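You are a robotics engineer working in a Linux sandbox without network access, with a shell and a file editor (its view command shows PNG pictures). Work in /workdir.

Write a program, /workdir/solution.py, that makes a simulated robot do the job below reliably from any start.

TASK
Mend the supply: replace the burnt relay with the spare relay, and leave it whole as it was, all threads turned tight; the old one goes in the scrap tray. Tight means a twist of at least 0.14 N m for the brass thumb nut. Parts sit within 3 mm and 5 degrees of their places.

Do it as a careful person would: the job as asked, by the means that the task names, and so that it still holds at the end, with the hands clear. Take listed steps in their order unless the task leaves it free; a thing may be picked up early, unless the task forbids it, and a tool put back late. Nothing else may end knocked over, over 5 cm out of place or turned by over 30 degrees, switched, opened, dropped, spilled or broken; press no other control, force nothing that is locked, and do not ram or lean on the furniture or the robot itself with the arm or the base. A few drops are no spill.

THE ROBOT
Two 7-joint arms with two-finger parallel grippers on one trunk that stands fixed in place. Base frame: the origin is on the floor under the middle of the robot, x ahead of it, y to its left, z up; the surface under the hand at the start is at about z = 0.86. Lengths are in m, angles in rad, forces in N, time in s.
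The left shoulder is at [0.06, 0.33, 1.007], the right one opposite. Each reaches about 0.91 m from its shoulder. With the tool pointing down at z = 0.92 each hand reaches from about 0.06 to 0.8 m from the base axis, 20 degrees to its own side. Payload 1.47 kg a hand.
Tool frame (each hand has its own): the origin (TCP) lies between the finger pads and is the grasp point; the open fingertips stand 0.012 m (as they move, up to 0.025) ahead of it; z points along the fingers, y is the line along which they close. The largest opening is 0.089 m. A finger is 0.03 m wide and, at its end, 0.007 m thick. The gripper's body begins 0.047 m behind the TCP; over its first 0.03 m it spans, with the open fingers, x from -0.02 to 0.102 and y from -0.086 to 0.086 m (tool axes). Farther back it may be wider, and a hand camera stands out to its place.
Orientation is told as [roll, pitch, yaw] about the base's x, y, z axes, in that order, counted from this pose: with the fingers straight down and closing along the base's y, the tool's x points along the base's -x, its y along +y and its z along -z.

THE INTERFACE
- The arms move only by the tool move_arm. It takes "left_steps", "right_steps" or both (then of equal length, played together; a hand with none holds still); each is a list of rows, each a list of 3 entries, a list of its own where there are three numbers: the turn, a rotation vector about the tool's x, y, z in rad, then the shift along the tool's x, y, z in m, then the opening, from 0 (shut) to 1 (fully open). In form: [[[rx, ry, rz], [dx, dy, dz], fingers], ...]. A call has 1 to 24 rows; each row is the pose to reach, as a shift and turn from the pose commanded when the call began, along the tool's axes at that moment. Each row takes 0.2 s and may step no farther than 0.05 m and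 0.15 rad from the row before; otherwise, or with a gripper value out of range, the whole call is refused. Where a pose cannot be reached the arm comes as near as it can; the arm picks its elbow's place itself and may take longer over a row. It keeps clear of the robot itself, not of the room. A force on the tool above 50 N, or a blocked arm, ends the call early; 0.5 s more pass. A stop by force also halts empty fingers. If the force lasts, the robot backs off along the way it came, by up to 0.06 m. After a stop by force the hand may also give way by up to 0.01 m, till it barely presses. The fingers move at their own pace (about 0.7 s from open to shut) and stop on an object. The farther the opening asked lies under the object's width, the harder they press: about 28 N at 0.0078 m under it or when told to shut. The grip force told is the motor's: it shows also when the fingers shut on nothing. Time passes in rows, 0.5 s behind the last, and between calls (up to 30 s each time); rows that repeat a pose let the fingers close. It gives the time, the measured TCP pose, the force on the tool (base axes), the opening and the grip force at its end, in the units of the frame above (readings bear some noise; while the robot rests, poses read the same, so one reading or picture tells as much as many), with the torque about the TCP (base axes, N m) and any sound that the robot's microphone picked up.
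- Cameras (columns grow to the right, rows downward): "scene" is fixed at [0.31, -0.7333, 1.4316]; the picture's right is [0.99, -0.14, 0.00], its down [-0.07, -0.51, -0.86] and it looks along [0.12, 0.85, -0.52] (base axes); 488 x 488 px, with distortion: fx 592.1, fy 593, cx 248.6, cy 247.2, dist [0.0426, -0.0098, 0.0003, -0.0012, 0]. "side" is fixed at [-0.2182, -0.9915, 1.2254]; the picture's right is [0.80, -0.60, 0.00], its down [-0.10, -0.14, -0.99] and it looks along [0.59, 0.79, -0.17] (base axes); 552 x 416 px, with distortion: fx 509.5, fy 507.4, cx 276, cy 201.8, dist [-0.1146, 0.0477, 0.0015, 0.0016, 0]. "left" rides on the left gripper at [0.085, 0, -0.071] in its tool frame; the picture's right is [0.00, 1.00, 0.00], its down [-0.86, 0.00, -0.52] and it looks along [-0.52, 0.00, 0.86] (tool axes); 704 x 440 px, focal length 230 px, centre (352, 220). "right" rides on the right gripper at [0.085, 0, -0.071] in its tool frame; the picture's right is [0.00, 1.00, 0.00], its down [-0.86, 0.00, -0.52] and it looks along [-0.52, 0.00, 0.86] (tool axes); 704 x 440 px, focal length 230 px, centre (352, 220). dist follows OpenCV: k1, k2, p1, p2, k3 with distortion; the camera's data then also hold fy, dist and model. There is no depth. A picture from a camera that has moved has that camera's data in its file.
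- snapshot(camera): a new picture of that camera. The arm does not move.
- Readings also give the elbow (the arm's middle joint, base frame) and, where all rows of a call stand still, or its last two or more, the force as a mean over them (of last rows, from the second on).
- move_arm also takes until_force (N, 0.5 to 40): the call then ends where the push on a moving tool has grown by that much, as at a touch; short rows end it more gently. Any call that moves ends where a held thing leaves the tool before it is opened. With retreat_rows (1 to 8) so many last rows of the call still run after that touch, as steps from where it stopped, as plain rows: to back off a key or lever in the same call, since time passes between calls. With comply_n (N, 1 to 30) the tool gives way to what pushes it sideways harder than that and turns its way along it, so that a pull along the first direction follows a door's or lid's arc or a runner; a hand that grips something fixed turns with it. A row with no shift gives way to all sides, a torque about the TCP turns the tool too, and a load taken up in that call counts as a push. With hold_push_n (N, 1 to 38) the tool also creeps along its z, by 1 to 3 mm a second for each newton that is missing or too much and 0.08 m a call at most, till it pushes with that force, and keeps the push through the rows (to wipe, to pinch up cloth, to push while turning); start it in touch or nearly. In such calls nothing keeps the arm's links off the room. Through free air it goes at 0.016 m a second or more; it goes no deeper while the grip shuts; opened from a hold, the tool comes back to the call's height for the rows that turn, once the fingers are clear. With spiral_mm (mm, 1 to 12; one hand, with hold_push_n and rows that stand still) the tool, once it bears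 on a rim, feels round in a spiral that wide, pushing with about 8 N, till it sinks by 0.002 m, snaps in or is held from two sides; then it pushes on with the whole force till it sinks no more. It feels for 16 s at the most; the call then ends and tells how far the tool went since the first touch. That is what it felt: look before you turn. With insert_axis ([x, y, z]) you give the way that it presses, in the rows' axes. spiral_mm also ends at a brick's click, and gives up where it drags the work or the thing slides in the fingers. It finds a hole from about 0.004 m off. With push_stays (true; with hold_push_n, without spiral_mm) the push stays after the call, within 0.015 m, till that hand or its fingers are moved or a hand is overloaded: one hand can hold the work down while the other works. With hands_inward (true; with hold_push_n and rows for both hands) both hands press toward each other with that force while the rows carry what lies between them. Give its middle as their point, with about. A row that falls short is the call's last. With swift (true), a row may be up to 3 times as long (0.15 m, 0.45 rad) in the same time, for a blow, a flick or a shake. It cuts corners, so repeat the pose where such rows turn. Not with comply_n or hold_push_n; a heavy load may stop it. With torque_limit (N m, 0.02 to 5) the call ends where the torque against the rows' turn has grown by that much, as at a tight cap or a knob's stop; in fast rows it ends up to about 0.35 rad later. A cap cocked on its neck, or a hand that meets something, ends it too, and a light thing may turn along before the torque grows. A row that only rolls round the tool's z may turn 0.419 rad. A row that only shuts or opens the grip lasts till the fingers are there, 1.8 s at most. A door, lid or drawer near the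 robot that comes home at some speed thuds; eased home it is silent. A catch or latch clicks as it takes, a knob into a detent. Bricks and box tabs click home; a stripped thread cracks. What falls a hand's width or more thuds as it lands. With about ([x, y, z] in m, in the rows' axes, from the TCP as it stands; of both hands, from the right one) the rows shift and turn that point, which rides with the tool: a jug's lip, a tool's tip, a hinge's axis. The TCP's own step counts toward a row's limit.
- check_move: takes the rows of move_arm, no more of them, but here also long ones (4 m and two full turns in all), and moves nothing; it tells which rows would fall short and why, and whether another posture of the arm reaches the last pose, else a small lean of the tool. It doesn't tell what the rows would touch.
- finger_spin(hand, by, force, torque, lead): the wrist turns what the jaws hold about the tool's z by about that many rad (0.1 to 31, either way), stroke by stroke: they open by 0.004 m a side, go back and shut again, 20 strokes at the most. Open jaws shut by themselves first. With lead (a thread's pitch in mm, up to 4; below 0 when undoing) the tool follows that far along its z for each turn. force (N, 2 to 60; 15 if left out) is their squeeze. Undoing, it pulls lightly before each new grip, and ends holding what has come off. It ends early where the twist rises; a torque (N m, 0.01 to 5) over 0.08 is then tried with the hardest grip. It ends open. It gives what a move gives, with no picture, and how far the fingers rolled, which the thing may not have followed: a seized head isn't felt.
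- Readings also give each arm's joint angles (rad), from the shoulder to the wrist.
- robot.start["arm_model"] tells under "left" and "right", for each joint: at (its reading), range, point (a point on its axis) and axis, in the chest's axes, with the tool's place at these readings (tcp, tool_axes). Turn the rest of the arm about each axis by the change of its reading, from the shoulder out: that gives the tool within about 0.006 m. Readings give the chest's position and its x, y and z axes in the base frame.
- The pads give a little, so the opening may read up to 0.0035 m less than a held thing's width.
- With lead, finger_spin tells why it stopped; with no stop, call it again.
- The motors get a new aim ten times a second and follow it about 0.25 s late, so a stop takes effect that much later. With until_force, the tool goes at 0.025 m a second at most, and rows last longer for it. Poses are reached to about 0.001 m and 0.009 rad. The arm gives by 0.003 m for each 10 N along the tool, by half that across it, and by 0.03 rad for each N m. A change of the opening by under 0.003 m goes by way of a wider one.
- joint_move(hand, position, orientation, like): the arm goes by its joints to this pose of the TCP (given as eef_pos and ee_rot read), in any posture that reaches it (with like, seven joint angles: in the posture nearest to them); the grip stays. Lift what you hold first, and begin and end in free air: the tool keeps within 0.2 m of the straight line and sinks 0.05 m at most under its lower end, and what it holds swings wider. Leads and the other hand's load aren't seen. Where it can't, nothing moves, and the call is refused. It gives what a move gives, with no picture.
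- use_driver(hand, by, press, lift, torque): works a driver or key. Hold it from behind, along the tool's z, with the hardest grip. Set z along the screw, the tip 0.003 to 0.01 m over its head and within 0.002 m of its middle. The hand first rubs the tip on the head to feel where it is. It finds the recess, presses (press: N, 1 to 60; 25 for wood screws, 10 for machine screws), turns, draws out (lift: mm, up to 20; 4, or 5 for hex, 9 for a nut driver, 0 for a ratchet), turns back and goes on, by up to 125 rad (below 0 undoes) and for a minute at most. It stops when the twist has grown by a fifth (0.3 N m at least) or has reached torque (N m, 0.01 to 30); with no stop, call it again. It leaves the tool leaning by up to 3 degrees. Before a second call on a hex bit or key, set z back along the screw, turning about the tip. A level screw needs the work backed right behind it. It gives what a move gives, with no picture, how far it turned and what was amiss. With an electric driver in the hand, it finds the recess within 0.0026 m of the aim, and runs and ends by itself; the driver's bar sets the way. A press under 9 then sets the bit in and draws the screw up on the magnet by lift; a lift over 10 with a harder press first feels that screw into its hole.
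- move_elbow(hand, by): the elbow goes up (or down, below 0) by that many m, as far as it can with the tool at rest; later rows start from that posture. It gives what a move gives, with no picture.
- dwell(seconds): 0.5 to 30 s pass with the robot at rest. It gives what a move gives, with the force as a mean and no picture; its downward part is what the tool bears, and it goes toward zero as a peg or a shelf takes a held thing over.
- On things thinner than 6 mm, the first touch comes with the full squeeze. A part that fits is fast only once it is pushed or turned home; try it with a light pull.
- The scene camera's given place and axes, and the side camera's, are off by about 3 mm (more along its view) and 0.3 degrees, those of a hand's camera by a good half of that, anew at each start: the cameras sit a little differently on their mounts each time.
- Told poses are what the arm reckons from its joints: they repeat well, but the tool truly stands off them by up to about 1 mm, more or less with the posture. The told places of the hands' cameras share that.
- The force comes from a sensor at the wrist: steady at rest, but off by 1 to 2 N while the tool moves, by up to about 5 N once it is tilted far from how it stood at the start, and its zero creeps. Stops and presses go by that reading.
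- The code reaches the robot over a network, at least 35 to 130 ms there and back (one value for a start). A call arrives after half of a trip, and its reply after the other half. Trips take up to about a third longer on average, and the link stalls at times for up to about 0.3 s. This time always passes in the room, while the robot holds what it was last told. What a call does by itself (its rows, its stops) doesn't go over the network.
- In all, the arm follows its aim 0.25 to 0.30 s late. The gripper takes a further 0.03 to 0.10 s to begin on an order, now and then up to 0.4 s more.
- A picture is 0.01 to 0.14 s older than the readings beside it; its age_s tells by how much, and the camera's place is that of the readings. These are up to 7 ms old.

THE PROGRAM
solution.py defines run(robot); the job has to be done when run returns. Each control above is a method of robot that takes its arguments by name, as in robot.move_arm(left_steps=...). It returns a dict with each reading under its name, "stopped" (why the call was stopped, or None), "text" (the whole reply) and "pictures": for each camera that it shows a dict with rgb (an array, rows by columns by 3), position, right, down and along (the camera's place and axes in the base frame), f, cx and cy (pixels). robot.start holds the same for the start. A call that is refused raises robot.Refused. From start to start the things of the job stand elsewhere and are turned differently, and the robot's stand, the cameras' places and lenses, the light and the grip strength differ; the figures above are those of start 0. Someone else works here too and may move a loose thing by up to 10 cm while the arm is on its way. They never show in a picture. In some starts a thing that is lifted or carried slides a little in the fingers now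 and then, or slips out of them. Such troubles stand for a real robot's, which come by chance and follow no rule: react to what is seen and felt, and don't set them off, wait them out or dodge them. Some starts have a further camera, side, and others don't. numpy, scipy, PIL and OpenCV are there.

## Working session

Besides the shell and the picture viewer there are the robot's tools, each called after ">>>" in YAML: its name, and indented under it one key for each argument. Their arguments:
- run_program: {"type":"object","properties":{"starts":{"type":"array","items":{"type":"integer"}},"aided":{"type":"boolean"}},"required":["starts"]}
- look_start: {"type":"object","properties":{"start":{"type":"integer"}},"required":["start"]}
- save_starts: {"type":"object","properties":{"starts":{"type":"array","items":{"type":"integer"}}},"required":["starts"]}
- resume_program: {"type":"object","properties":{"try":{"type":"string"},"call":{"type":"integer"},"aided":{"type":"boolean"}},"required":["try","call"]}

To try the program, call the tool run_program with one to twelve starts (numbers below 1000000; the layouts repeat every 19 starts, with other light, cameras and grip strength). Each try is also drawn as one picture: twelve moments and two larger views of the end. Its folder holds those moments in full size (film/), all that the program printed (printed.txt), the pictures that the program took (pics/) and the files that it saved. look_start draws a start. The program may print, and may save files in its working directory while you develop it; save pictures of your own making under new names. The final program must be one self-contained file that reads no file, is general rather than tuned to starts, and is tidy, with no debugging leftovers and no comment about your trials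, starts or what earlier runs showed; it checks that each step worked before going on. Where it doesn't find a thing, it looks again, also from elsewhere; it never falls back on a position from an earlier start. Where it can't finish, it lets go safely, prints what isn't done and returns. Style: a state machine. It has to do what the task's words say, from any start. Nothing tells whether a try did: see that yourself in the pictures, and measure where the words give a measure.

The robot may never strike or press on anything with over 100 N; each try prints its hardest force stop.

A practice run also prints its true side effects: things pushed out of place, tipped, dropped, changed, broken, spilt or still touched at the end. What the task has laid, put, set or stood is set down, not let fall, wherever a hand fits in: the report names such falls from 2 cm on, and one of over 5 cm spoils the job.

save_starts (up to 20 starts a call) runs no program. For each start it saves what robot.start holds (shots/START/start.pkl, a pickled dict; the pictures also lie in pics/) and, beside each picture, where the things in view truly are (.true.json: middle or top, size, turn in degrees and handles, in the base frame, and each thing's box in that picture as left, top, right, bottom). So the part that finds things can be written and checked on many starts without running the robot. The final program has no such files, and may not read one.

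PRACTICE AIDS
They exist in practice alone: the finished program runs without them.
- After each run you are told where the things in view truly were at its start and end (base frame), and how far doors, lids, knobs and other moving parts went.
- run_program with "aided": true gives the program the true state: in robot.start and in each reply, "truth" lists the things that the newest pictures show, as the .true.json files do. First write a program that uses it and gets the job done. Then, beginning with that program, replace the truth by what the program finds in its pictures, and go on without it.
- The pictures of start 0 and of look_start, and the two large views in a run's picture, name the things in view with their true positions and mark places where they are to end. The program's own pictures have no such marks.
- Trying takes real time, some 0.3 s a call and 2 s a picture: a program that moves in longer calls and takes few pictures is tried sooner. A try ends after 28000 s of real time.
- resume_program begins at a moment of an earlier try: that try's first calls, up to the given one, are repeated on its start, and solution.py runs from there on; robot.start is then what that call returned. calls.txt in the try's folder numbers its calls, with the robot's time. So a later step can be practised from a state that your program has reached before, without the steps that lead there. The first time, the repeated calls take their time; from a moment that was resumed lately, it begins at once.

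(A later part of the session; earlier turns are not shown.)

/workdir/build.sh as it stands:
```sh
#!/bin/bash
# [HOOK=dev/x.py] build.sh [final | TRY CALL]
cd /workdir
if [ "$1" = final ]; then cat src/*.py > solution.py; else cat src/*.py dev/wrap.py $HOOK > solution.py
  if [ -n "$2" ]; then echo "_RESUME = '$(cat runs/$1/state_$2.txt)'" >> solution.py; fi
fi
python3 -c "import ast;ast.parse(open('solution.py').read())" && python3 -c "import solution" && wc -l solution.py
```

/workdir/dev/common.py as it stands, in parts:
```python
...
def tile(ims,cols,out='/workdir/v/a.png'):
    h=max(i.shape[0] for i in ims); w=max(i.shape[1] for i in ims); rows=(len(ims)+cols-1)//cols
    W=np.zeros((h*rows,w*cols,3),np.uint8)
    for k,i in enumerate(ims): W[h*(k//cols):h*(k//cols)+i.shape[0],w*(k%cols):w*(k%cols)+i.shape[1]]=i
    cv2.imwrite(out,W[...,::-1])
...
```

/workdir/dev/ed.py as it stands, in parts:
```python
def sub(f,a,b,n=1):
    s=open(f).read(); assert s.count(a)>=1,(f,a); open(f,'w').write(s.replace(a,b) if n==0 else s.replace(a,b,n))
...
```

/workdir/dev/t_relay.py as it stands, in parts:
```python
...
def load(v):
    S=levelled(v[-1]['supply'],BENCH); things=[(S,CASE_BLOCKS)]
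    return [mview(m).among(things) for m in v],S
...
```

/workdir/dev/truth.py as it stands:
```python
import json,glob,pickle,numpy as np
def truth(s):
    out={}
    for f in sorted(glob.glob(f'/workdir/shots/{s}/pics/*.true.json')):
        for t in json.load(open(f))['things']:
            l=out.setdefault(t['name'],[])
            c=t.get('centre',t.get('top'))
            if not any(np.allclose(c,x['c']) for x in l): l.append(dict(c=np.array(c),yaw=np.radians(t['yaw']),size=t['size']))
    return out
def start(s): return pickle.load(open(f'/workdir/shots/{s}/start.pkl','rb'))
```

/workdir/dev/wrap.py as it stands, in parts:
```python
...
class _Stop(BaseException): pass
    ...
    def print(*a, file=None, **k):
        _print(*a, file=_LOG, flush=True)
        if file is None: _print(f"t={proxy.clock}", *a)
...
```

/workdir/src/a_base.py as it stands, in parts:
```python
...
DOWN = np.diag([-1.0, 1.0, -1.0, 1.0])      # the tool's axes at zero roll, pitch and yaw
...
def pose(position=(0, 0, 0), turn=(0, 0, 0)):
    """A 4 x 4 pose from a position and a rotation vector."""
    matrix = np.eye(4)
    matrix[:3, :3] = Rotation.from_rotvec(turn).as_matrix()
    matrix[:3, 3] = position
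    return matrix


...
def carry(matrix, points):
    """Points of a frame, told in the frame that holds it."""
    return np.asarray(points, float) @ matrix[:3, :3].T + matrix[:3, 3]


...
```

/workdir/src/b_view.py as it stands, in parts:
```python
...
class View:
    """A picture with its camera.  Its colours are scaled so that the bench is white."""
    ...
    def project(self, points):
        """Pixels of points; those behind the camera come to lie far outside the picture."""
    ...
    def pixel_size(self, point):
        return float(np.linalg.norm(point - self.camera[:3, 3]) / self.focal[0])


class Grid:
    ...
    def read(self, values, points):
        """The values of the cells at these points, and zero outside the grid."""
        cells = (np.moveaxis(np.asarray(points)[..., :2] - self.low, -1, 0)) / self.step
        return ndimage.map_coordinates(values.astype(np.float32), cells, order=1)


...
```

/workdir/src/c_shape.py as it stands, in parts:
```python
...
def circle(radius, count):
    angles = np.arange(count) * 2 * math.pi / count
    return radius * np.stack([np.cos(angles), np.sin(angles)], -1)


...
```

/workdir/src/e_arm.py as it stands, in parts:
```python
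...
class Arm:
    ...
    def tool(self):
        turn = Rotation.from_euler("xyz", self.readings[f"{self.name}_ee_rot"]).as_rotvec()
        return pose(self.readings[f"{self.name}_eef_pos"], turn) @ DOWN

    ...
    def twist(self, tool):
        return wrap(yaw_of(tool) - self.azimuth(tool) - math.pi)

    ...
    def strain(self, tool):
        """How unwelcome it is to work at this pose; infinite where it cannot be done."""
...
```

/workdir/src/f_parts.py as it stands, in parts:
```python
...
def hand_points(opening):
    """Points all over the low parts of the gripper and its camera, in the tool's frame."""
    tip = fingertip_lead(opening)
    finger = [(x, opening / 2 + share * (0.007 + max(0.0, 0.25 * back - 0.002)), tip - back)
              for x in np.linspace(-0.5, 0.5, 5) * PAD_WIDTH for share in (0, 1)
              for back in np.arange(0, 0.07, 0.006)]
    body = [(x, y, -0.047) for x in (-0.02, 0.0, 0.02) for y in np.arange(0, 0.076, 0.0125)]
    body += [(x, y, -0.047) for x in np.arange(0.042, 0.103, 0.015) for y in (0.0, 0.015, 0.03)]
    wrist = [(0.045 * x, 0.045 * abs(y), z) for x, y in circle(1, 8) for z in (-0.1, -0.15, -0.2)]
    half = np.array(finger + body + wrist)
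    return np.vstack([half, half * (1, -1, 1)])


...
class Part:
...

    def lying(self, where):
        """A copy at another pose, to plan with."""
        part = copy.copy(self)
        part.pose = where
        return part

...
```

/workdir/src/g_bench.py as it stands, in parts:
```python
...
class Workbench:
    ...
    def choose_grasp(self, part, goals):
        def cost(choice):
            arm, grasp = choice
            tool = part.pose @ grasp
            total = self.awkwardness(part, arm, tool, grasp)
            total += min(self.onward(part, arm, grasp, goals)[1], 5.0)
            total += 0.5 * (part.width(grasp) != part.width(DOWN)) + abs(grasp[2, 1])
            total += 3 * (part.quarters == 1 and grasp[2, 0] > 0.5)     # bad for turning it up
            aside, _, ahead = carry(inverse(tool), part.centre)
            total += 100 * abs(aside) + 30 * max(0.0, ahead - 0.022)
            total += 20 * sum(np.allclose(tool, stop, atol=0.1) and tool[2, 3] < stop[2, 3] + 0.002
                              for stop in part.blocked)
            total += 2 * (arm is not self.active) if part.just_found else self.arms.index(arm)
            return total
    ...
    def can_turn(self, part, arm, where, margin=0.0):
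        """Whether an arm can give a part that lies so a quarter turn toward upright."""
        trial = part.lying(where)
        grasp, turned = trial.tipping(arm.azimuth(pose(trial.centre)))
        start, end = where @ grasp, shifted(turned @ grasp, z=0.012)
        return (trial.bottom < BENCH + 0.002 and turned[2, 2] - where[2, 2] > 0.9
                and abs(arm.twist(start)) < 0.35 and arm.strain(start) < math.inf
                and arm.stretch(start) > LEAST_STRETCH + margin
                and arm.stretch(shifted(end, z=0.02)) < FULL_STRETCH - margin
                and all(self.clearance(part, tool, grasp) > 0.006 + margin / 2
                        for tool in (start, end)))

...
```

```bash
cd /workdir && tail -1 runs/043_start95/log.txt; sed -n 330,412p runs/043_start95/log.txt | grep -v SNAP | cut -c1-230; ls runs/043_start95 runs/043_start95/film; cat shots/0/pics/*scene.true.json | head -c 2500
```

```text
END 972.0 {'bench supply case': [([0.424, -0.109, 0.898], -126.0, 0)], 'supply cover': [([0.487, -0.4, 0.871], -146.0, 0)], 'spare relay': [([0.552, 0.097, 0.87], -25.0, 90)], 'brass thumb nut': [([0.341, -0.03, 0.866], 104.0, 0), ([0.358, -0.222, 0.866], -101.0, 0)], 'burnt relay': [([0.4, 0.126, 0.885], 1.0, 0)], 'scrap tray': [([0.4, 0.129, 0.875], -90.0, 0)], 'black wall adapter': [([0.953, 0.0, 1.03], -90.0, 90)], 'orange desoldering pump': [([0.735, -0.634, 0.874], -82.0, 0)], 'outlet box': [([0.999, 0.0, 1.0], -90.0, 0)]}
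=== TURN_UP spare relay t=542.2 call 298
  299 t=573.6 joint r {} p=[0.3391, -0.1863, 1.0937] r=[-0.002, 0.002, 1.316] F=[0.7, 0.0, 0.0] M=[0.0, 0.09, 0.0] w=0.0353 g=0.1
  300 t=574.8 joint r {} p=[0.3696, -0.264, 1.1823] r=[0.002, -0.007, 1.002] F=[0.9, -0.3, -0.1] M=[0.02, 0.13, 0.0] w=0.0353 g=0.0
  301 t=576.4 joint r {} p=[0.3998, -0.3407, 1.2702] r=[0.003, -0.002, 0.714] F=[0.6, 0.1, 0.0] M=[0.0, 0.07, 0.0] w=0.0353 g=0.1
  302 t=577.6 move_ l {'n': 1, 'rz': 0.0, 'd': [0.0, 0.0, 0.0], 'o': 35.0} p=[0.3999, 0.3398, 1.2704] r=[0.0, -0.002, -0.715] F=[0.3, -0.3, -0.1] M=[0.04, 0.02, 0.01] w=0.0347 g=0.0 el=0.326
  303 t=579.7 joint l {} p=[0.4243, 0.2361, 1.2155] r=[-0.003, 0.0, -1.017] F=[0.2, -0.2, 0.2] M=[0.05, 0.0, 0.01] w=0.0347 g=0.0 el=0.3309
  304 t=580.8 joint l {} p=[0.4487, 0.1334, 1.1597] r=[-0.002, 0.005, -1.264] F=[0.0, -0.1, 0.1] M=[0.01, -0.02, 0.02] w=0.0347 g=0.1 el=0.315
  305 t=582.0 joint l {} p=[0.4733, 0.0295, 1.1043] r=[-0.002, 0.005, -1.447] F=[0.6, -0.2, -0.3] M=[0.03, 0.06, 0.03] w=0.0347 g=0.0 el=0.2768
  306 t=583.2 joint l {} p=[0.4975, -0.0742, 1.0506] r=[-0.002, 0.004, -1.587] F=[0.3, -0.5, -0.1] M=[0.06, 0.0, 0.01] w=0.0347 g=0.1 el=0.2129
  309 t=587.0 joint l {} p=[0.498, -0.0739, 1.0106] r=[-0.002, 0.002, -3.089] F=[0.1, -0.3, 0.2] M=[0.04, -0.01, 0.02] w=0.0347 g=0.1 el=0.2169
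  312 t=591.7 joint l {} p=[0.4984, -0.0745, 1.0489] r=[0.0, 0.0, 1.592] F=[0.2, -0.1, 0.1] M=[0.03, 0.01, 0.02] w=0.0347 g=0.1 el=0.214
  315 t=595.5 joint l {} p=[0.4981, -0.0747, 1.0095] r=[0.004, 0.0, 0.096] F=[0.4, -0.4, 0.1] M=[0.06, 0.02, 0.02] w=0.0347 g=0.1 el=0.22
    search supply -> [0.4301 -0.1154 0.8600 yaw 53.51 tilt 0.00]
TURN_UP: the supply was not where the left camera looked for it.
=== PLUG_SPARE spare relay t=596.6 call 317
    grasp spare relay left [0.0167 -0.0000 0.0240 yaw 180.00 tilt 90.00] clear 12.2
  318 t=607.7 move_ l {'n': 1, 'rz': 0.0, 'd': [0.0, 0.0, 0.0], 'o': 35.0} p=[0.4981, -0.0747, 1.0097] r=[0.004, 0.0, 0.098] F=[0.2, -0.2, 0.2] M=[0.03, 0.01, 0.03] w=0.0347 g=0.0 el=0.22
  319 t=608.9 joint l {} p=[0.4307, -0.1152, 1.0493] r=[0.003, 0.002, -0.033] F=[-0.1, -0.4, 0.1] M=[0.06, -0.02, 0.01] w=0.0347 g=0.0 el=0.212
  322 t=612.6 joint l {} p=[0.4295, -0.115, 1.0103] r=[0.0, 0.0, 1.464] F=[0.5, -0.1, 0.2] M=[0.03, 0.04, 0.02] w=0.0347 g=0.1 el=0.2129
  325 t=616.5 joint l {} p=[0.4305, -0.1153, 1.0498] r=[0.0, 0.002, 3.063] F=[0.5, -0.1, 0.1] M=[0.02, 0.03, 0.02] w=0.0347 g=0.1 el=0.212
  328 t=620.3 joint l {} p=[0.4306, -0.1156, 1.0097] r=[0.0, 0.0, -1.717] F=[0.4, 0.0, 0.3] M=[0.0, 0.03, 0.03] w=0.0347 g=0.1 el=0.2122
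    mount left [-0.27 -0.26  2.35] [-0.5  1.4  0.4]
  331 t=625.9 move_ l {'n': 1, 'rz': 0.0, 'd': [0.0, 0.0, 0.0], 'o': np.float64(42.0)} p=[0.4308, -0.1155, 1.0096] r=[-0.002, 0.0, -1.719] F=[0.5, 0.0, 0.4] M=[0.0, 0.05, 0.02] w=0.0417 g=0.2 el=0.2128
  332 t=629.4 joint l {} p=[0.307, -0.0906, 0.9846] r=[-0.004, -0.002, 2.073] F=[0.4, 0.1, 0.0] M=[0.0, 0.03, 0.02] w=0.0417 g=0.0 el=0.2729
    near THE_SPARE from [0.3185 -0.1120 0.8703 yaw -61.18 tilt 90.00] -> [0.3202 -0.1123 0.8703 yaw -60.01 tilt 90.00] s=0.99 n=56 d=0.22
  335 t=633.5 move_ l {'until_force': 6.0, 'n': 10, 'rz': -0.021, 'd': [1.4, -0.3, 47.5], 'o': np.float64(42.0)} p=[0.308, -0.0915, 0.9369] r=[0.005, 0.004, 2.091] F=[0.4, -0.3, 0.1] M=[0.05, 0.03, 0.03] w=0.0417 g=0.1 el=0.2641
    near THE_SPARE from [0.3202 -0.1123 0.8703 yaw -60.01 tilt 90.00] -> [0.3194 -0.1117 0.8703 yaw -60.28 tilt 90.00] s=0.94 n=56 d=0.21
  338 t=637.6 move_ l {'until_force': 6.0, 'n': 10, 'rz': 0.001, 'd': [-1.1, -0.1, 45.3], 'o': np.float64(42.0)} p=[0.3069, -0.091, 0.8914] r=[-0.003, 0.002, 2.091] F=[0.6, -0.3, 0.3] M=[0.06, 0.06, 0.03] w=0.0417 g=0.0 el=0.252
  339 t=638.6 move_ l {'n': 1, 'rz': 0.001, 'd': [0.2, -0.6, 0.4], 'o': np.float64(42.0)} p=[0.3083, -0.0907, 0.8916] r=[0.002, -0.002, 2.093] F=[0.7, 0.1, 0.1] M=[0.0, 0.06, 0.02] w=0.0417 g=0.0 el=0.2509
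  340 t=639.5 move_ l {'n': 1, 'rz': 0.003, 'd': [-0.3, 0.7, 2.6], 'o': np.float64(42.0)} p=[0.307, -0.0913, 0.8893] r=[0.0, -0.002, 2.091] F=[0.3, -0.1, 0.2] M=[0.03, 0.03, 0.02] w=0.0417 g=0.0 el=0.2499
  341 t=640.4 move_ l {'n': 1, 'rz': 0.001, 'd': [-0.2, -0.7, 2.3], 'o': np.float64(42.0)} p=[0.3078, -0.0903, 0.8868] r=[0.0, -0.002, 2.091] F=[0.3, -0.2, 0.4] M=[0.03, 0.01, 0.03] w=0.0417 g=0.0 el=0.2499
  342 t=642.3 move_ l {'n': 1, 'rz': 0.0, 'd': [0.0, 0.0, 0.0], 'o': 0.0} p=[0.3077, -0.0902, 0.8867] r=[0.0, -0.002, 2.091] F=[0.4, -0.2, 0.4] M=[0.04, 0.01, 0.02] w=0.028 g=28.0 el=0.2499
  343 t=645.0 move_ l {'until_force': 9.0, 'n': 10, 'rz': 0.0, 'd': [-0.0, 0.0, -18.0], 'o': 0.0} p=[0.3079, -0.0903, 0.9044] r=[0.0, -0.002, 2.091] F=[0.4, 0.1, -0.2] M=[-0.01, 0.02, 0.02] w=0.028 g=28.0 el=0.2561
    free_place spare relay -> [0.5717 0.0877 0.8703 yaw -25.34 tilt 90.00]
  344 t=648.1 move_ l {'n': 3, 'rz': 0.0, 'd': [-0.2, 0.0, -80.6], 'o': 0.0} p=[0.3073, -0.0907, 0.9856] r=[0.002, -0.002, 2.091] F=[0.5, -0.2, -0.2] M=[0.04, 0.04, 0.03] w=0.028 g=27.6 el=0.2731
  345 t=649.2 move_ l {'n': 2, 'rz': -0.041, 'd': [5.4, -21.2, 0.5], 'o': 0.0} p=[0.3291, -0.0843, 0.9851] r=[0.0, 0.007, 2.128] F=[0.3, -0.2, 0.0] M=[0.04, 0.0, 0.02] w=0.028 g=27.6 el=0.2721
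  346 t=651.5 move_ l {'n': 7, 'rz': -0.165, 'd': [-30.5, -76.7, -0.2], 'o': 0.0} p=[0.3777, -0.018, 0.9852] r=[-0.002, -0.005, 2.295] F=[0.3, -0.2, 0.0] M=[0.04, 0.01, 0.02] w=0.028 g=28.0 el=0.292
  347 t=652.4 joint l {} p=[0.3776, -0.018, 0.9849] r=[-0.002, -0.005, 2.294] F=[0.2, -0.2, -0.1] M=[0.04, 0.0, 0.02] w=0.028 g=27.5 el=0.292
  348 t=654.4 move_ l {'n': 7, 'rz': -0.175, 'd': [-17.2, -81.2, 0.1], 'o': 0.0} p=[0.4278, 0.049, 0.9845] r=[0.002, 0.0, 2.468] F=[0.3, -0.4, 0.1] M=[0.07, 0.01, 0.02] w=0.028 g=28.3 el=0.304
  349 t=655.4 joint l {} p=[0.4277, 0.0486, 0.9844] r=[0.002, 0.0, 2.466] F=[0.3, -0.3, 0.1] M=[0.04, 0.01, 0.03] w=0.028 g=28.4 el=0.304
  350 t=658.2 move_ l {'n': 11, 'rz': -0.235, 'd': [64.1, -114.9, -0.8], 'o': 0.0} p=[0.5494, 0.0988, 0.9858] r=[-0.002, -0.002, 2.7] F=[0.1, -0.4, 0.2] M=[0.06, -0.02, 0.03] w=0.028 g=28.4 el=0.275
  351 t=659.2 joint l {} p=[0.5495, 0.0977, 0.9844] r=[-0.003, -0.002, 2.7] F=[0.5, -0.2, -0.3] M=[0.03, 0.04, 0.03] w=0.028 g=27.7 el=0.279
  352 t=663.4 move_ l {'until_force': 5.0, 'n': 18, 'rz': -0.001, 'd': [0.1, -0.2, 89.7], 'o': 0.0} p=[0.5496, 0.0985, 0.895] r=[-0.002, -0.002, 2.7] F=[0.5, -0.3, 0.2] M=[0.04, 0.03, 0.03] w=0.028 g=28.0 el=0.271
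  353 t=665.8 move_ l {'until_force': 3.0, 'n': 14, 'rz': -0.0, 'd': [0.0, 0.0, 20.0], 'o': 0.0} p=[0.5494, 0.0983, 0.8866] r=[-0.002, -0.002, 2.7] F=[0.4, -0.1, 0.6] M=[0.01, 0.02, 0.03] w=0.028 g=28.2 el=0.27
      > stopped in row 8 (left hand): the force on the tool changed by as much as was asked; the commanded pose now lies on the row's line, as far along as the tool got
  354 t=666.9 move_ l {'n': 1, 'rz': 0.0, 'd': [0.0, 0.0, 0.0], 'o': 42.0} p=[0.5493, 0.0983, 0.8866] r=[-0.002, -0.004, 2.7] F=[0.3, -0.1, 0.4] M=[0.02, 0.02, 0.03] w=0.042 g=0.1 el=0.27
  355 t=668.3 move_ l {'n': 4, 'rz': 0.0, 'd': [-0.4, -0.0, -98.4], 'o': 42.0} p=[0.5491, 0.0984, 0.9846] r=[-0.002, -0.002, 2.7] F=[0.3, -0.2, 0.1] M=[0.03, 0.01, 0.03] w=0.042 g=0.0 el=0.28
=== RECOVER spare relay t=668.3 call 355
  357 t=672.2 joint l {} p=[0.572, 0.088, 1.0998] r=[0.0, 0.002, -0.982] F=[0.6, -0.3, 0.4] M=[0.05, 0.05, 0.02] w=0.042 g=0.0 el=0.2649
  360 t=674.6 move_ l {'n': 1, 'rz': 0.0, 'd': [0.0, 0.0, 0.0], 'o': 35.0} p=[0.572, 0.088, 1.0998] r=[0.0, 0.002, -0.984] F=[0.5, 0.0, 0.7] M=[0.0, 0.03, 0.02] w=0.0347 g=0.1 el=0.2652
  361 t=676.1 joint l {} p=[0.5447, 0.1165, 1.0045] r=[-0.003, 0.002, -1.283] F=[0.6, -0.3, 0.3] M=[0.05, 0.06, 0.02] w=0.0347 g=0.0 el=0.2881
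  364 t=679.9 joint l {} p=[0.569, 0.1041, 1.0049] r=[-0.002, -0.003, -2.787] F=[0.5, -0.2, 0.4] M=[0.03, 0.04, 0.03] w=0.0347 g=0.1 el=0.2791
  367 t=683.7 joint l {} p=[0.5566, 0.0783, 1.0047] r=[-0.002, -0.004, 1.899] F=[0.5, -0.3, 0.5] M=[0.05, 0.05, 0.03] w=0.0347 g=0.0 el=0.2739
  370 t=687.6 joint l {} p=[0.5316, 0.0896, 1.0049] r=[-0.003, -0.003, 0.4] F=[0.5, -0.2, 0.2] M=[0.04, 0.03, 0.03] w=0.0347 g=0.0 el=0.284
    lying_at s=0.88 n=224
    examine spare relay [0.55  0.097 0.872] -> [0.5722 0.0877 0.8703 yaw -25.07 tilt 90.00]
    locate spare relay -> [0.5722 0.0877 0.8703 yaw -25.07 tilt 90.00] centre [0.5504 0.0979 0.8703] axis [-0.91  0.42 -0.  ]
  ->LOOS tilt 90/90 z0.87 err 2
=== TURN_UP spare relay t=688.7 call 372
  373 t=720.0 move_ l {'n': 1, 'rz': 0.0, 'd': [0.0, 0.0, 0.0], 'o': np.float64(42.0)} p=[0.5318, 0.0896, 1.0048] r=[-0.001, -0.004, 0.401] F=[0.4, -0.1, 0.5] M=[0.02, 0.03, 0.02] w=0.042 g=0.0 el=0.284
  374 t=723.4 joint l {} p=[0.5364, 0.1045, 0.9847] r=[0.007, 1.099, 2.71] F=[-0.4, 0.2, -0.2] M=[0.02, -0.11, 0.04] w=0.042 g=0.1 el=0.309
  375 t=727.8 move_ l {'until_force': 6.0, 'n': 19, 'rz': 0.003, 'd': [-82.8, -0.2, 42.4], 'o': np.float64(42.0)} p=[0.5367, 0.1044, 0.9017] r=[-0.012, 1.098, 2.693] F=[-0.5, 0.5, 1.2] M=[0.08, 0.02, 0.01] w=0.042 g=0.0 el=0.2699
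      > stopped in row 19 (left hand): the force on the tool changed by as much as was asked; the commanded pose now lies on the row's line, as far along as the tool got
  376 t=729.2 move_ l {'n': 3, 'rz': 0.0, 'd': [74.2, 0.0, -37.9], 'o': np.float64(42.0)} p=[0.536, 0.1044, 0.985] r=[-0.01, 1.101, 2.693] F=[-0.4, 0.2, 0.0] M=[0.03, -0.09, 0.04] w=0.042 g=0.1 el=0.3081
TURN_UP: something bars the way to the spare relay.
=== RECOVER spare relay t=729.2 call 376
runs/043_start95:
calls.txt
film
film.png
log.txt
map.png
pics
printed.txt
solution.py
state_0.txt
state_114.txt
state_123.txt
state_134.txt
state_149.txt
state_154.txt
state_165.txt
state_172.txt
state_18.txt
state_189.txt
state_217.txt
state_241.txt
state_258.txt
state_281.txt
state_298.txt
state_317.txt
state_355.txt
state_372.txt
state_376.txt
state_393.txt
state_397.txt
state_414.txt
state_418.txt
state_435.txt
state_439.txt
state_61.txt
state_72.txt
views.jsonl

runs/043_start95/film:
00_0s.png
01_41s.png
02_81s.png
03_122s.png
04_173s.png
05_248s.png
06_363s.png
07_512s.png
08_720s.png
09_790s.png
10_901s.png
11_972s.png
{"time_s": 0.0, "things": [{"name": "bench supply case", "centre": [0.492, -0.072, 0.898], "size": [0.2, 0.136, 0.077], "yaw": -112.0, "tilt": 0, "foot_top_z": [0.86, 0.937], "box": [249, 280, 362, 393]}, {"name": "supply cover", "centre": [0.499, -0.075, 0.935], "size": [0.2, 0.12, 0.023], "yaw": -112.0, "tilt": 0, "foot_top_z": [0.924, 0.947], "box": [258, 261, 363, 358]}, {"name": "spare relay", "centre": [0.47, -0.222, 0.881], "size": [0.021, 0.028, 0.042], "yaw": 164.0, "tilt": 0, "foot_top_z": [0.86, 0.901], "box": [307, 385, 327, 424]}, {"name": "brass thumb nut", "centre": [0.531, 0.005, 0.933], "size": [0.022, 0.022, 0.013], "yaw": -112.0, "tilt": 0, "foot_top_z": [0.927, 0.94], "box":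 [315, 259, 330, 273]}, {"name": "brass thumb nut", "centre": [0.467, -0.155, 0.933], "size": [0.022, 0.022, 0.013], "yaw": -112.0, "tilt": 0, "foot_top_z": [0.927, 0.94], "box": [296, 329, 314, 346]}, {"name": "scrap", "top": [0.399, 0.13, 0.864], "size": [0.124, 0.094], "yaw": -90.0}, {"name": "scrap tray", "centre": [0.399, 0.13, 0.875], "size": [0.13, 0.1, 0.03], "yaw": -90.0, "tilt": 0, "foot_top_z": [0.86, 0.89], "box": [197, 234, 262, 290]}, {"name": "supply leaflet", "centre": [0.746, 0.048, 0.993], "size": [0.42, 0.193, 0.265], "yaw": -91.0, "tilt": 0, "foot_top_z": [0.86, 1.125], "box": [349, 87, 497, 372]}]}
```

```bash
cd /workdir && python3 -c "
from PIL import Image
ims=[Image.open(f'runs/043_start95/film/{n}.png') for n in ('08_720s','09_790s','10_901s')]
print(ims[0].size)
w,h=ims[0].size
o=Image.new('RGB',(w*3,h))
for i,m in enumerate(ims): o.paste(m,(i*w,0))
o.save('v/a.png')
"; cat runs/043_start95/printed.txt | tail -12
```

```text
(640, 400)
t=542.2   ->LOOS tilt 90/90 z0.87 err 4
t=596.6 TURN_UP: the supply was not where the left camera looked for it.
t=688.7   ->LOOS tilt 90/90 z0.87 err 2
t=729.2 TURN_UP: something bars the way to the spare relay.
t=749.4   ->LOOS tilt 90/90 z0.87 err 2
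t=789.6 TURN_UP: something bars the way to the spare relay.
t=809.9   ->LOOS tilt 90/90 z0.87 err 2
t=850.0 TURN_UP: something bars the way to the spare relay.
t=870.2   ->LOOS tilt 90/90 z0.87 err 2
t=910.7 TURN_UP: something bars the way to the spare relay.
t=930.8   ->LOOS tilt 90/90 z0.87 err 2
t=972.0 Not done: the spare relay is not plugged in; the cover is not on; a thumb nut is not tight.
```

View /workdir/v/a.png

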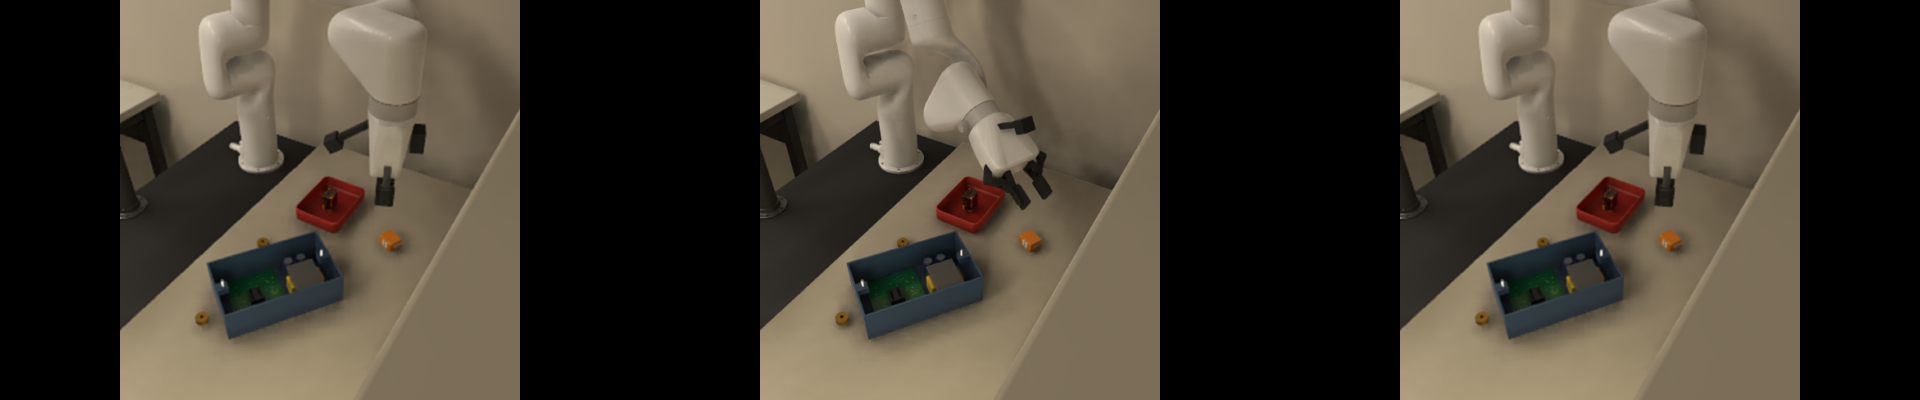

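```bash
cd /workdir && cat dev/common.py | head -60; python3 - <<'E'
import pickle,sys,glob
sys.path.insert(0,'.')
for s in range(19):
    st=pickle.load(open(f'shots/{s}/start.pkl','rb'))
    print(s,list(st['pictures']),st['right_eef_pos'],st['right_ee_rot'], st['pictures']['scene']['position'])
E
```

```text
import glob,json,pickle,sys,os,time
for _f in sorted(glob.glob('/workdir/src/[a-d]_*.py')): exec(compile(open(_f).read(),_f,'exec'))
sys.path.insert(0,'/workdir/dev')
from truth import truth,start
CAM=np.eye(4); CAM[:3,:3]=np.array([[0,1,0],[-0.8561,0,-0.5168],[-0.5168,0,0.8561]]).T; CAM[:3,3]=(0.0851,0,-0.071)
def loadpic(f):
    d=json.load(open(f.replace('.png','.json')))
    p={k:(np.array(v) if isinstance(v,list) else v) for k,v in d.items()}
    p['rgb']=cv2.imread(f)[...,::-1].copy(); return p
def mkview(p,opening=None,mount=None):
    if opening is None: return View(p)
    v=View(p); return View(p,mount,opening,v.camera@inverse(CAM))
def fview(f,opening=0.0888,mount=None):
    if not f.startswith('/'): f='/workdir/runs/'+f
    return mkview(loadpic(f),opening if ('left' in f or 'right' in f) else None,mount)
def sviews(s):
    st=start(s); return {k:mkview(p,0.0888 if k in HANDS else None) for k,p in st['pictures'].items()}
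def u8(rgb,g=170): return np.clip(rgb*g,0,255).astype(np.uint8)
def tile(ims,cols,out='/workdir/v/a.png'):
    h=max(i.shape[0] for i in ims); w=max(i.shape[1] for i in ims); rows=(len(ims)+cols-1)//cols
    W=np.zeros((h*rows,w*cols,3),np.uint8)
    for k,i in enumerate(ims): W[h*(k//cols):h*(k//cols)+i.shape[0],w*(k%cols):w*(k%cols)+i.shape[1]]=i
    cv2.imwrite(out,W[...,::-1])
def draw(v,shape,where,scale=3,margin=25,g=0.7):
    pts,pix,nor,ton,w=shape.outline(v,where)
    allp=v.project(carry(where,shape.edges.point)); H,W=v.clear.shape
    l,t=np.clip(allp.min(0)-margin,0,[W-10,H-10]).astype(int); r,b=np.clip(allp.max(0)+margin,[l+10,t+10],[W,H]).astype(int)
    im=cv2.resize(u8(np.maximum(v.rgb[t:b,l:r],0)**g),None,fx=scale,fy=scale,interpolation=cv2.INTER_CUBIC)
    _,found,_,_,trust,off=shape.match(v,where,2.5)
    for p,f,tr,o in zip(pix,found,trust,off):
        q=((p-(l,t)+0.5)*scale-0.5); cv2.circle(im,tuple(np.round(q*8).astype(int)),9,(0,255,0) if tr>0.5 and abs(o)<1 else (255,0,0),-1,cv2.LINE_AA,3)
    return im
def show(T): return f"{T[0,3]:.4f} {T[1,3]:.4f} {T[2,3]:.4f} yaw {np.degrees(yaw_of(T)):.2f} tilt {np.degrees(tilt_of(T)):.2f}"
def runviews(run):
    out=[]; d='/workdir/runs/'+run
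    fs=sorted([f for f in glob.glob(d+'/pics/*.png') if '/000_' not in f],key=lambda f:int(os.path.basename(f).split('_')[0]))
    for ln in open(d+'/views.jsonl'):
        m=json.loads(ln)
        if m['pic']>len(fs): break
        f=fs[m['pic']-1]
        m['file']=f
        for k in ('tool','mount','grasp','supply'): m[k]=None if m.get(k) is None else np.array(m[k])
        out.append(m)
    return out
def mview(m): return View(loadpic(m['file']),m['mount'],m['width'],m['tool'])
0 ['scene', 'right', 'left', 'side'] [0.3338, -0.2049, 1.171] [0.0, -0.001, -0.002] [ 0.31   -0.7333  1.4316]
1 ['scene', 'right', 'left', 'side'] [0.3822, -0.0855, 1.2107] [-0.002, 0.0, 0.0] [ 0.5833 -0.4803  1.558 ]
2 ['scene', 'right', 'left', 'side'] [0.3409, -0.1926, 1.205] [0.0, 0.0, 0.0] [0.3188 0.4183 1.7608]
3 ['scene', 'right', 'left', 'side'] [0.3625, -0.1485, 1.1635] [-0.002, 0.0, 0.0] [ 0.4537 -0.51    1.5714]
4 ['scene', 'right', 'left', 'side'] [0.3574, -0.1596, 1.2205] [0.0, 0.0, 0.0] [ 0.0514 -0.8168  1.7125]
5 ['scene', 'right', 'left', 'side'] [0.3665, -0.1372, 1.1279] [0.0, 0.0, 0.0] [ 0.3203 -0.6746  1.9192]
6 ['scene', 'right', 'left', 'side'] [0.3047, -0.2464, 1.2002] [0.0, 0.0, 0.0] [ 0.3119 -0.6202  1.5833]
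7 ['scene', 'right', 'left', 'side'] [0.3693, -0.13, 1.2199] [-0.002, 0.0, 0.0] [ 0.2285 -0.8     1.7588]
8 ['scene', 'right', 'left', 'side'] [0.3783, -0.3978, 1.1786] [0.0, 0.0, 0.0] [ 0.0081 -0.6133  1.5077]
9 ['scene', 'right', 'left', 'side'] [0.3033, -0.2485, 1.1816] [0.0, 0.002, 0.0] [0.3105 0.4122 1.7356]
10 ['scene', 'right', 'left', 'side'] [0.3162, -0.0519, 1.2247] [0.0, 0.0, 0.0] [ 0.5376 -0.8881  1.732 ]
11 ['scene', 'right', 'left', 'side'] [0.3332, -0.2064, 1.2197] [-0.002, 0.0, 0.0] [ 0.371  -0.4822  1.6569]
12 ['scene', 'right', 'left', 'side'] [0.373, -0.1204, 1.1888] [0.0, 0.0, 0.0] [ 0.6014 -0.5408  1.6119]
13 ['scene', 'right', 'left', 'side'] [0.3244, -0.2191, 1.2166] [0.0, 0.0, 0.0] [ 0.8266 -0.9036  1.864 ]
14 ['scene', 'right', 'left', 'side'] [0.3815, -0.0869, 1.1707] [-0.003, 0.0, -0.002] [ 0.289  -0.516   1.5835]
15 ['scene', 'right', 'left', 'side'] [0.3799, -0.2642, 1.1291] [0.0, 0.0, 0.0] [ 0.8064 -0.6087  1.6607]
16 ['scene', 'right', 'left', 'side'] [0.357, -0.1608, 1.1949] [-0.004, -0.003, 0.002] [ 0.3693 -1.1514  2.0231]
17 ['scene', 'right', 'left', 'side'] [0.3495, -0.1764, 1.139] [0.0, 0.0, 0.0] [ 0.8842 -0.5746  1.5578]
18 ['scene', 'right', 'left', 'side'] [0.3588, -0.157, 1.1352] [0.0, 0.0, 0.0] [ 0.6911 -0.401   1.6588]
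```

```bash
cd /workdir && cat > /tmp/hb.py <<'E'
exec(open('dev/common.py').read())
ims=[]
for s,cam in ((0,'side'),(0,'scene'),(5,'side'),(17,'scene'),(15,'side'),(18,'side')):
    st=start(s); p=st['pictures'][cam]; v=View(p)
    T=pose(st['right_eef_pos'])@DOWN
    c=v.project(carry(T,(0,0,-0.09)))
    r=0.15/v.pixel_size(T[:3,3]); l,t=int(c[0]-r),int(c[1]-r); n=int(2*r); k=520/n
    M=np.array([[k,0,-l*k+0.5*k-0.5],[0,k,-t*k+0.5*k-0.5]])
    im=cv2.warpAffine(np.ascontiguousarray(p['rgb']),M,(520,520),flags=cv2.INTER_CUBIC)
    for x in np.arange(-0.08,0.11,0.02):
        for z in np.arange(0,-0.21,-0.02):
            q=v.project(carry(T,(x,0,z))); q=M@np.append(q,1)
            cv2.circle(im,tuple(np.round(q).astype(int)),2,(255,0,0) if abs(x)<1e-6 or abs(z+0.1)<1e-6 else (0,200,0),-1)
    ims.append(im)
tile(ims,3)
E
python3 /tmp/hb.py
```

```text
(no output)
```

View /workdir/v/a.png

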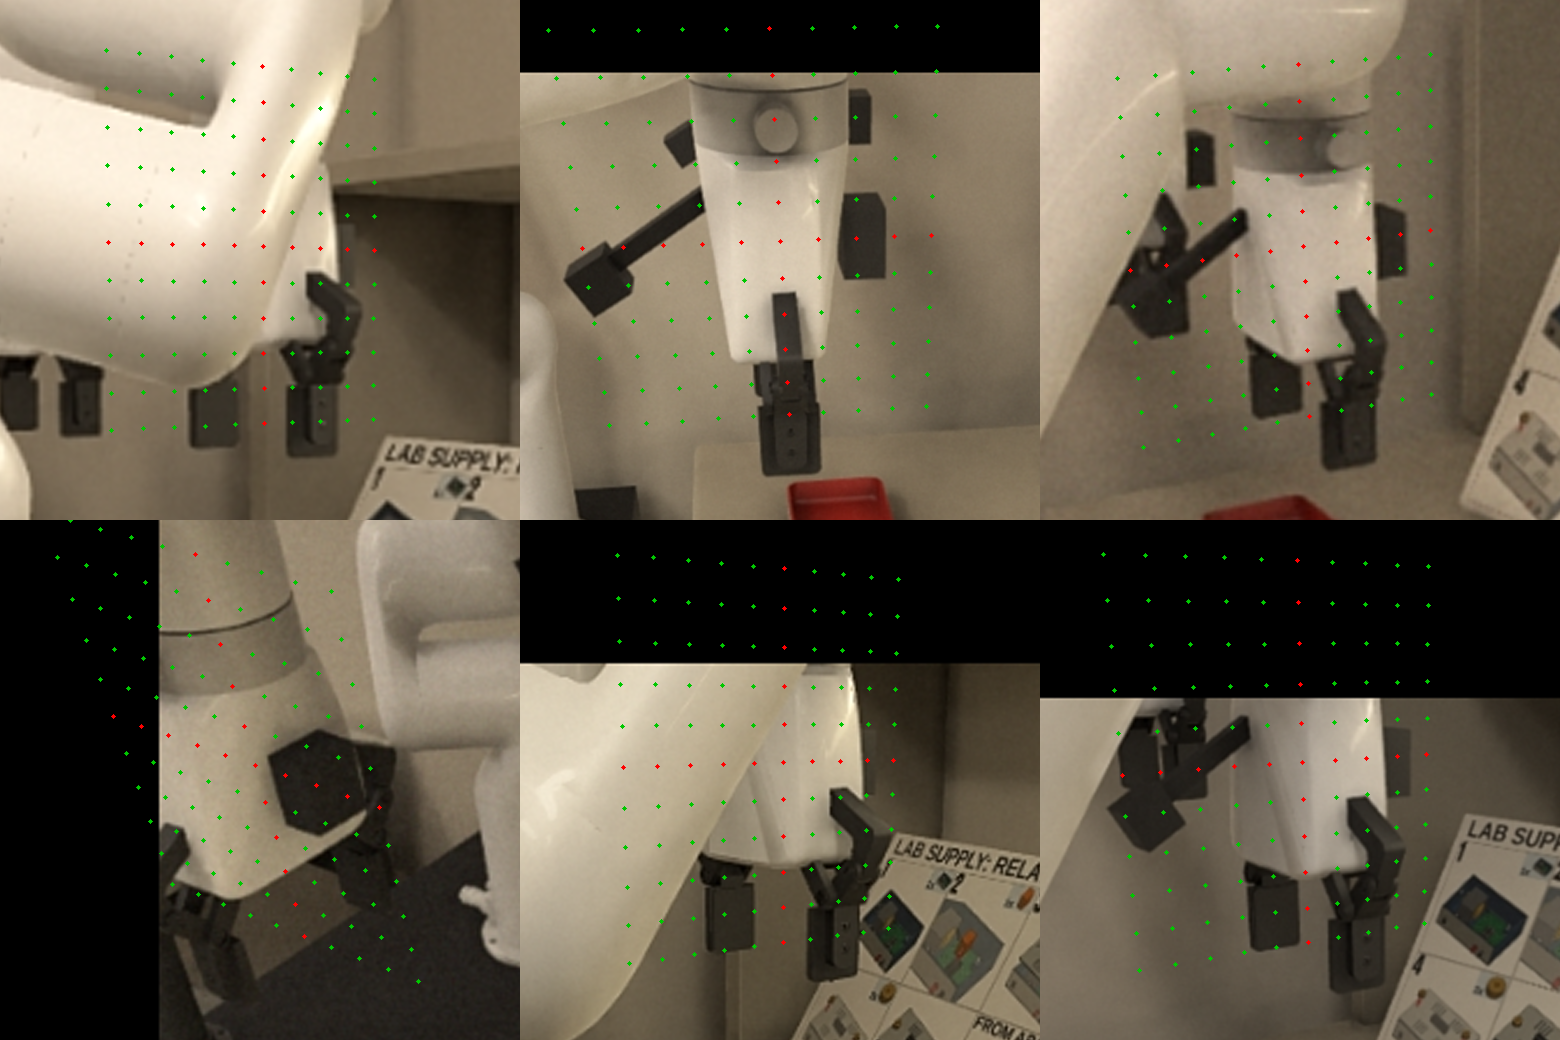

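```bash
cd /workdir && cat dev/ed.py && python3 - <<'E'
exec(open('dev/ed.py').read())
sub(F,'''    wrist = [(0.045 * x''','''    body += list(product((-0.035, -0.055), (0.0, 0.016), (-0.084, -0.1, -0.12)))    # a box behind
    wrist = [(0.045 * x''')
sub(F,'''    def lying(self, where):''','''    def times_blocked(self, tool):
        return sum(np.allclose(tool, stop, atol=0.1) and tool[2, 3] < stop[2, 3] + 0.002
                   for stop in self.blocked)

    def lying(self, where):''')
sub(G,'''            total += 20 * sum(np.allclose(tool, stop, atol=0.1) and tool[2, 3] < stop[2, 3] + 0.002
                              for stop in part.blocked)
''','''            total += 20 * part.times_blocked(tool)
''')
sub(G,'''                and abs(arm.twist(start)) < 0.35 and arm.strain(start) < math.inf
''','''                and abs(arm.twist(start)) < 0.35 and arm.strain(start) < math.inf
                and not part.times_blocked(start)
''')
E
grep -n "blocked" src/*.py
```

```text
def sub(f,a,b,n=1):
    s=open(f).read(); assert s.count(a)>=1,(f,a); open(f,'w').write(s.replace(a,b) if n==0 else s.replace(a,b,n))
def between(f,a,b,new):
    s=open(f).read(); i=s.index(a); j=s.index(b,i) if b else len(s); open(f,'w').write(s[:i]+new+s[j:])
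A,B,C,D,E,F,G,H=['/workdir/src/'+n+'.py' for n in 'a_base b_view c_shape d_find e_arm f_parts g_bench h_job'.split()]
src/f_parts.py:74:        self.blocked = []       # the tool's poses where it was stopped on the way to it
src/f_parts.py:89:    def times_blocked(self, tool):
src/f_parts.py:91:                   for stop in self.blocked)
src/g_bench.py:266:            total += 20 * part.times_blocked(tool)
src/g_bench.py:281:                and not part.times_blocked(start)
src/g_bench.py:378:            part.blocked += either_way(arm.tool)
src/g_bench.py:391:        part.just_found, part.blocked = False, []
```

```bash
cd /workdir && cat dev/t_survey.py; ./build.sh; time python3 dev/t_survey.py
```

```text
exec(open('/workdir/dev/common.py').read())
for s in map(int,sys.argv[1:]):
    t=truth(s); V=sviews(s); t0=time.time(); line=f'{s:2d}'
    for name,kind,z in (('supply cover',THE_COVER,0.924),('spare relay',THE_SPARE,0.86),('scrap tray',THE_TRAY,0.86)):
        T=level(*t[name][0]['c'][:2],z,t[name][0]['yaw']); line+=f' | {name[:6]}'
        for k,v in V.items():
            fs=kind.anywhere(v,z); ok=[f for f in fs if apart(f.pose,T)<0.014]; bad=len(fs)-len(ok)
            b=max(ok,key=lambda f:f.support) if ok else None
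            line+=f" {k[:2]}:"+(f"{apart(b.pose,T)*1000:.0f}/{np.degrees(wrap(yaw_of(b.pose)-yaw_of(T),np.pi)):.0f}/{b.support:.2f}" if b else '--')+(f"!{bad}" if bad else '')
    print(line,f'{time.time()-t0:.1f}s',flush=True)
2282 solution.py
real	0m0.593s
user	0m0.743s
sys	0m0.052s
```

```bash
cd /workdir && time python3 dev/t_survey.py $(seq 0 18)
```

```text
 0 | supply sc:5/0/0.98 ri:1/0/1.00 le:1/0/1.00 si:-- | spare  sc:4/-1/0.88 ri:1/2/1.00 le:2/2/0.70 si:9/-1/0.89 | scrap  sc:10/0/1.00 ri:1/-0/1.00 le:1/0/0.97 si:--!1 3.8s
 1 | supply sc:9/0/1.00 ri:2/0/1.00 le:-- si:-- | spare  sc:-- ri:3/-1/0.80!1 le:4/-7/0.78 si:--!1 | scrap  sc:--!1 ri:4/0/1.00 le:3/-0/1.00 si:--!1 3.7s
 2 | supply sc:2/0/1.00 ri:5/0/1.00 le:3/0/0.99!1 si:-- | spare  sc:2/-4/0.87 ri:5/1/0.95!1 le:4/-0/0.94 si:--!1 | scrap  sc:4/-0/1.00 ri:7/0/1.00 le:3/0/1.00 si:--!1 3.4s
 3 | supply sc:6/-0/1.00 ri:3/-0/1.00 le:-- si:-- | spare  sc:6/-1/0.98 ri:3/1/0.97 le:3/-0/0.80!1 si:-- | scrap  sc:7/0/1.00 ri:5/1/1.00 le:5/-0/1.00 si:4/0/1.00 4.0s
 4 | supply sc:2/0/1.00 ri:3/0/1.00 le:-- si:-- | spare  sc:1/2/0.92 ri:4/1/0.78 le:2/1/0.89 si:-- | scrap  sc:2/0/1.00 ri:5/0/1.00 le:3/-0/1.00 si:7/0/1.00 3.7s
 5 | supply sc:3/0/1.00 ri:2/0/1.00 le:2/0/1.00 si:3/0/0.99 | spare  sc:2/2/0.98!2 ri:2/1/0.92 le:1/-2/0.83 si:3/-2/0.97!1 | scrap  sc:6/0/0.97 ri:2/0/1.00 le:4/0/1.00 si:6/1/1.00 3.8s
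 6 | supply sc:4/0/1.00 ri:5/-0/0.94 le:3/0/1.00 si:-- | spare  sc:3/-0/0.87 ri:3/3/0.96 le:6/-3/0.93 si:5/-2/0.98!1 | scrap  sc:6/0/1.00 ri:6/-0/1.00 le:1/-0/1.00 si:5/1/1.00 4.5s
 7 | supply sc:4/-0/1.00 ri:4/-0/1.00 le:2/-0/0.98 si:-- | spare  sc:4/0/0.96!1 ri:5/1/0.90!1 le:1/4/0.69 si:-- | scrap  sc:4/0/0.87 ri:2/-0/1.00 le:3/-0/0.89 si:--!1 3.8s
 8 | supply sc:5/-0/1.00 ri:3/-0/1.00 le:1/-0/1.00 si:-- | spare  sc:4/0/0.88 ri:-- le:1/-1/0.91!1 si:5/4/0.89 | scrap  sc:7/-0/1.00 ri:5/0/1.00 le:3/0/0.99 si:9/0/1.00 4.2s
 9 | supply sc:9/0/1.00!1 ri:3/0/1.00 le:3/0/1.00 si:2/0/0.99 | spare  sc:10/2/0.98!1 ri:2/1/0.97!1 le:4/3/0.87 si:2/1/0.93 | scrap  sc:10/-1/0.97 ri:3/-0/1.00 le:5/-0/1.00 si:5/0/1.00 3.9s
10 | supply sc:10/-0/1.00!1 ri:1/0/1.00 le:1/0/1.00 si:13/0/0.98!2 | spare  sc:8/3/0.99 ri:1/-0/0.85 le:3/3/0.98 si:7/-5/0.83 | scrap  sc:12/-0/1.00 ri:1/-0/1.00 le:3/0/0.92 si:--!1 4.0s
11 | supply sc:4/-0/1.00 ri:2/-0/1.00 le:-- si:-- | spare  sc:6/1/0.92 ri:2/-4/0.78 le:-- si:13/0/0.88!1 | scrap  sc:8/1/1.00 ri:--!1 le:2/1/1.00 si:--!1 4.3s
12 | supply sc:3/-0/0.99 ri:--!1 le:2/0/1.00 si:-- | spare  sc:4/2/0.79 ri:2/-2/0.83 le:1/-2/0.92 si:14/-2/0.86 | scrap  sc:1/-1/1.00 ri:4/-0/1.00 le:4/0/1.00 si:-- 3.8s
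13 | supply sc:5/0/1.00 ri:2/-0/0.99 le:-- si:10/-0/0.84 | spare  sc:3/13/0.80 ri:3/-6/0.74 le:1/-1/0.89 si:4/-5/0.85 | scrap  sc:9/0/1.00 ri:5/0/1.00 le:2/0/1.00 si:14/0/1.00 4.1s
14 | supply sc:4/-1/0.99 ri:1/-0/1.00 le:3/-1/1.00 si:-- | spare  sc:2/-0/0.84 ri:1/-1/0.81 le:3/0/0.92 si:5/-21/0.90 | scrap  sc:-- ri:1/0/1.00 le:4/1/0.83 si:6/6/0.87 4.1s
15 | supply sc:8/0/1.00!1 ri:4/0/1.00 le:1/0/1.00 si:3/0/1.00 | spare  sc:8/-1/0.85 ri:2/1/0.88 le:3/-1/0.86 si:3/1/0.89 | scrap  sc:12/0/1.00 ri:8/-0/1.00 le:3/-0/1.00 si:7/-0/1.00 3.8s
16 | supply sc:4/-1/0.96 ri:1/-0/1.00 le:4/-1/1.00 si:4/0/0.97 | spare  sc:4/5/0.97 ri:2/0/0.95 le:6/-2/0.92!1 si:3/-5/0.90 | scrap  sc:3/-0/1.00 ri:3/0/1.00 le:6/-0/1.00 si:8/0/1.00 4.1s
17 | supply sc:3/-0/1.00 ri:3/-0/1.00 le:2/0/1.00 si:2/-0/1.00 | spare  sc:2/-3/0.88 ri:4/-3/1.00 le:-- si:2/7/0.93 | scrap  sc:5/0/1.00 ri:2/0/1.00 le:0/-0/1.00 si:0/-0/0.76 3.7s
18 | supply sc:8/0/1.00 ri:2/0/1.00 le:2/0/1.00 si:7/0/0.94 | spare  sc:7/-2/0.99!1 ri:2/1/0.98 le:3/4/0.92!1 si:5/-0/0.87 | scrap  sc:14/-1/1.00 ri:3/0/1.00 le:2/-0/1.00 si:9/0/0.97 3.9s
real	1m15.818s
user	1m15.959s
sys	0m0.225s
```

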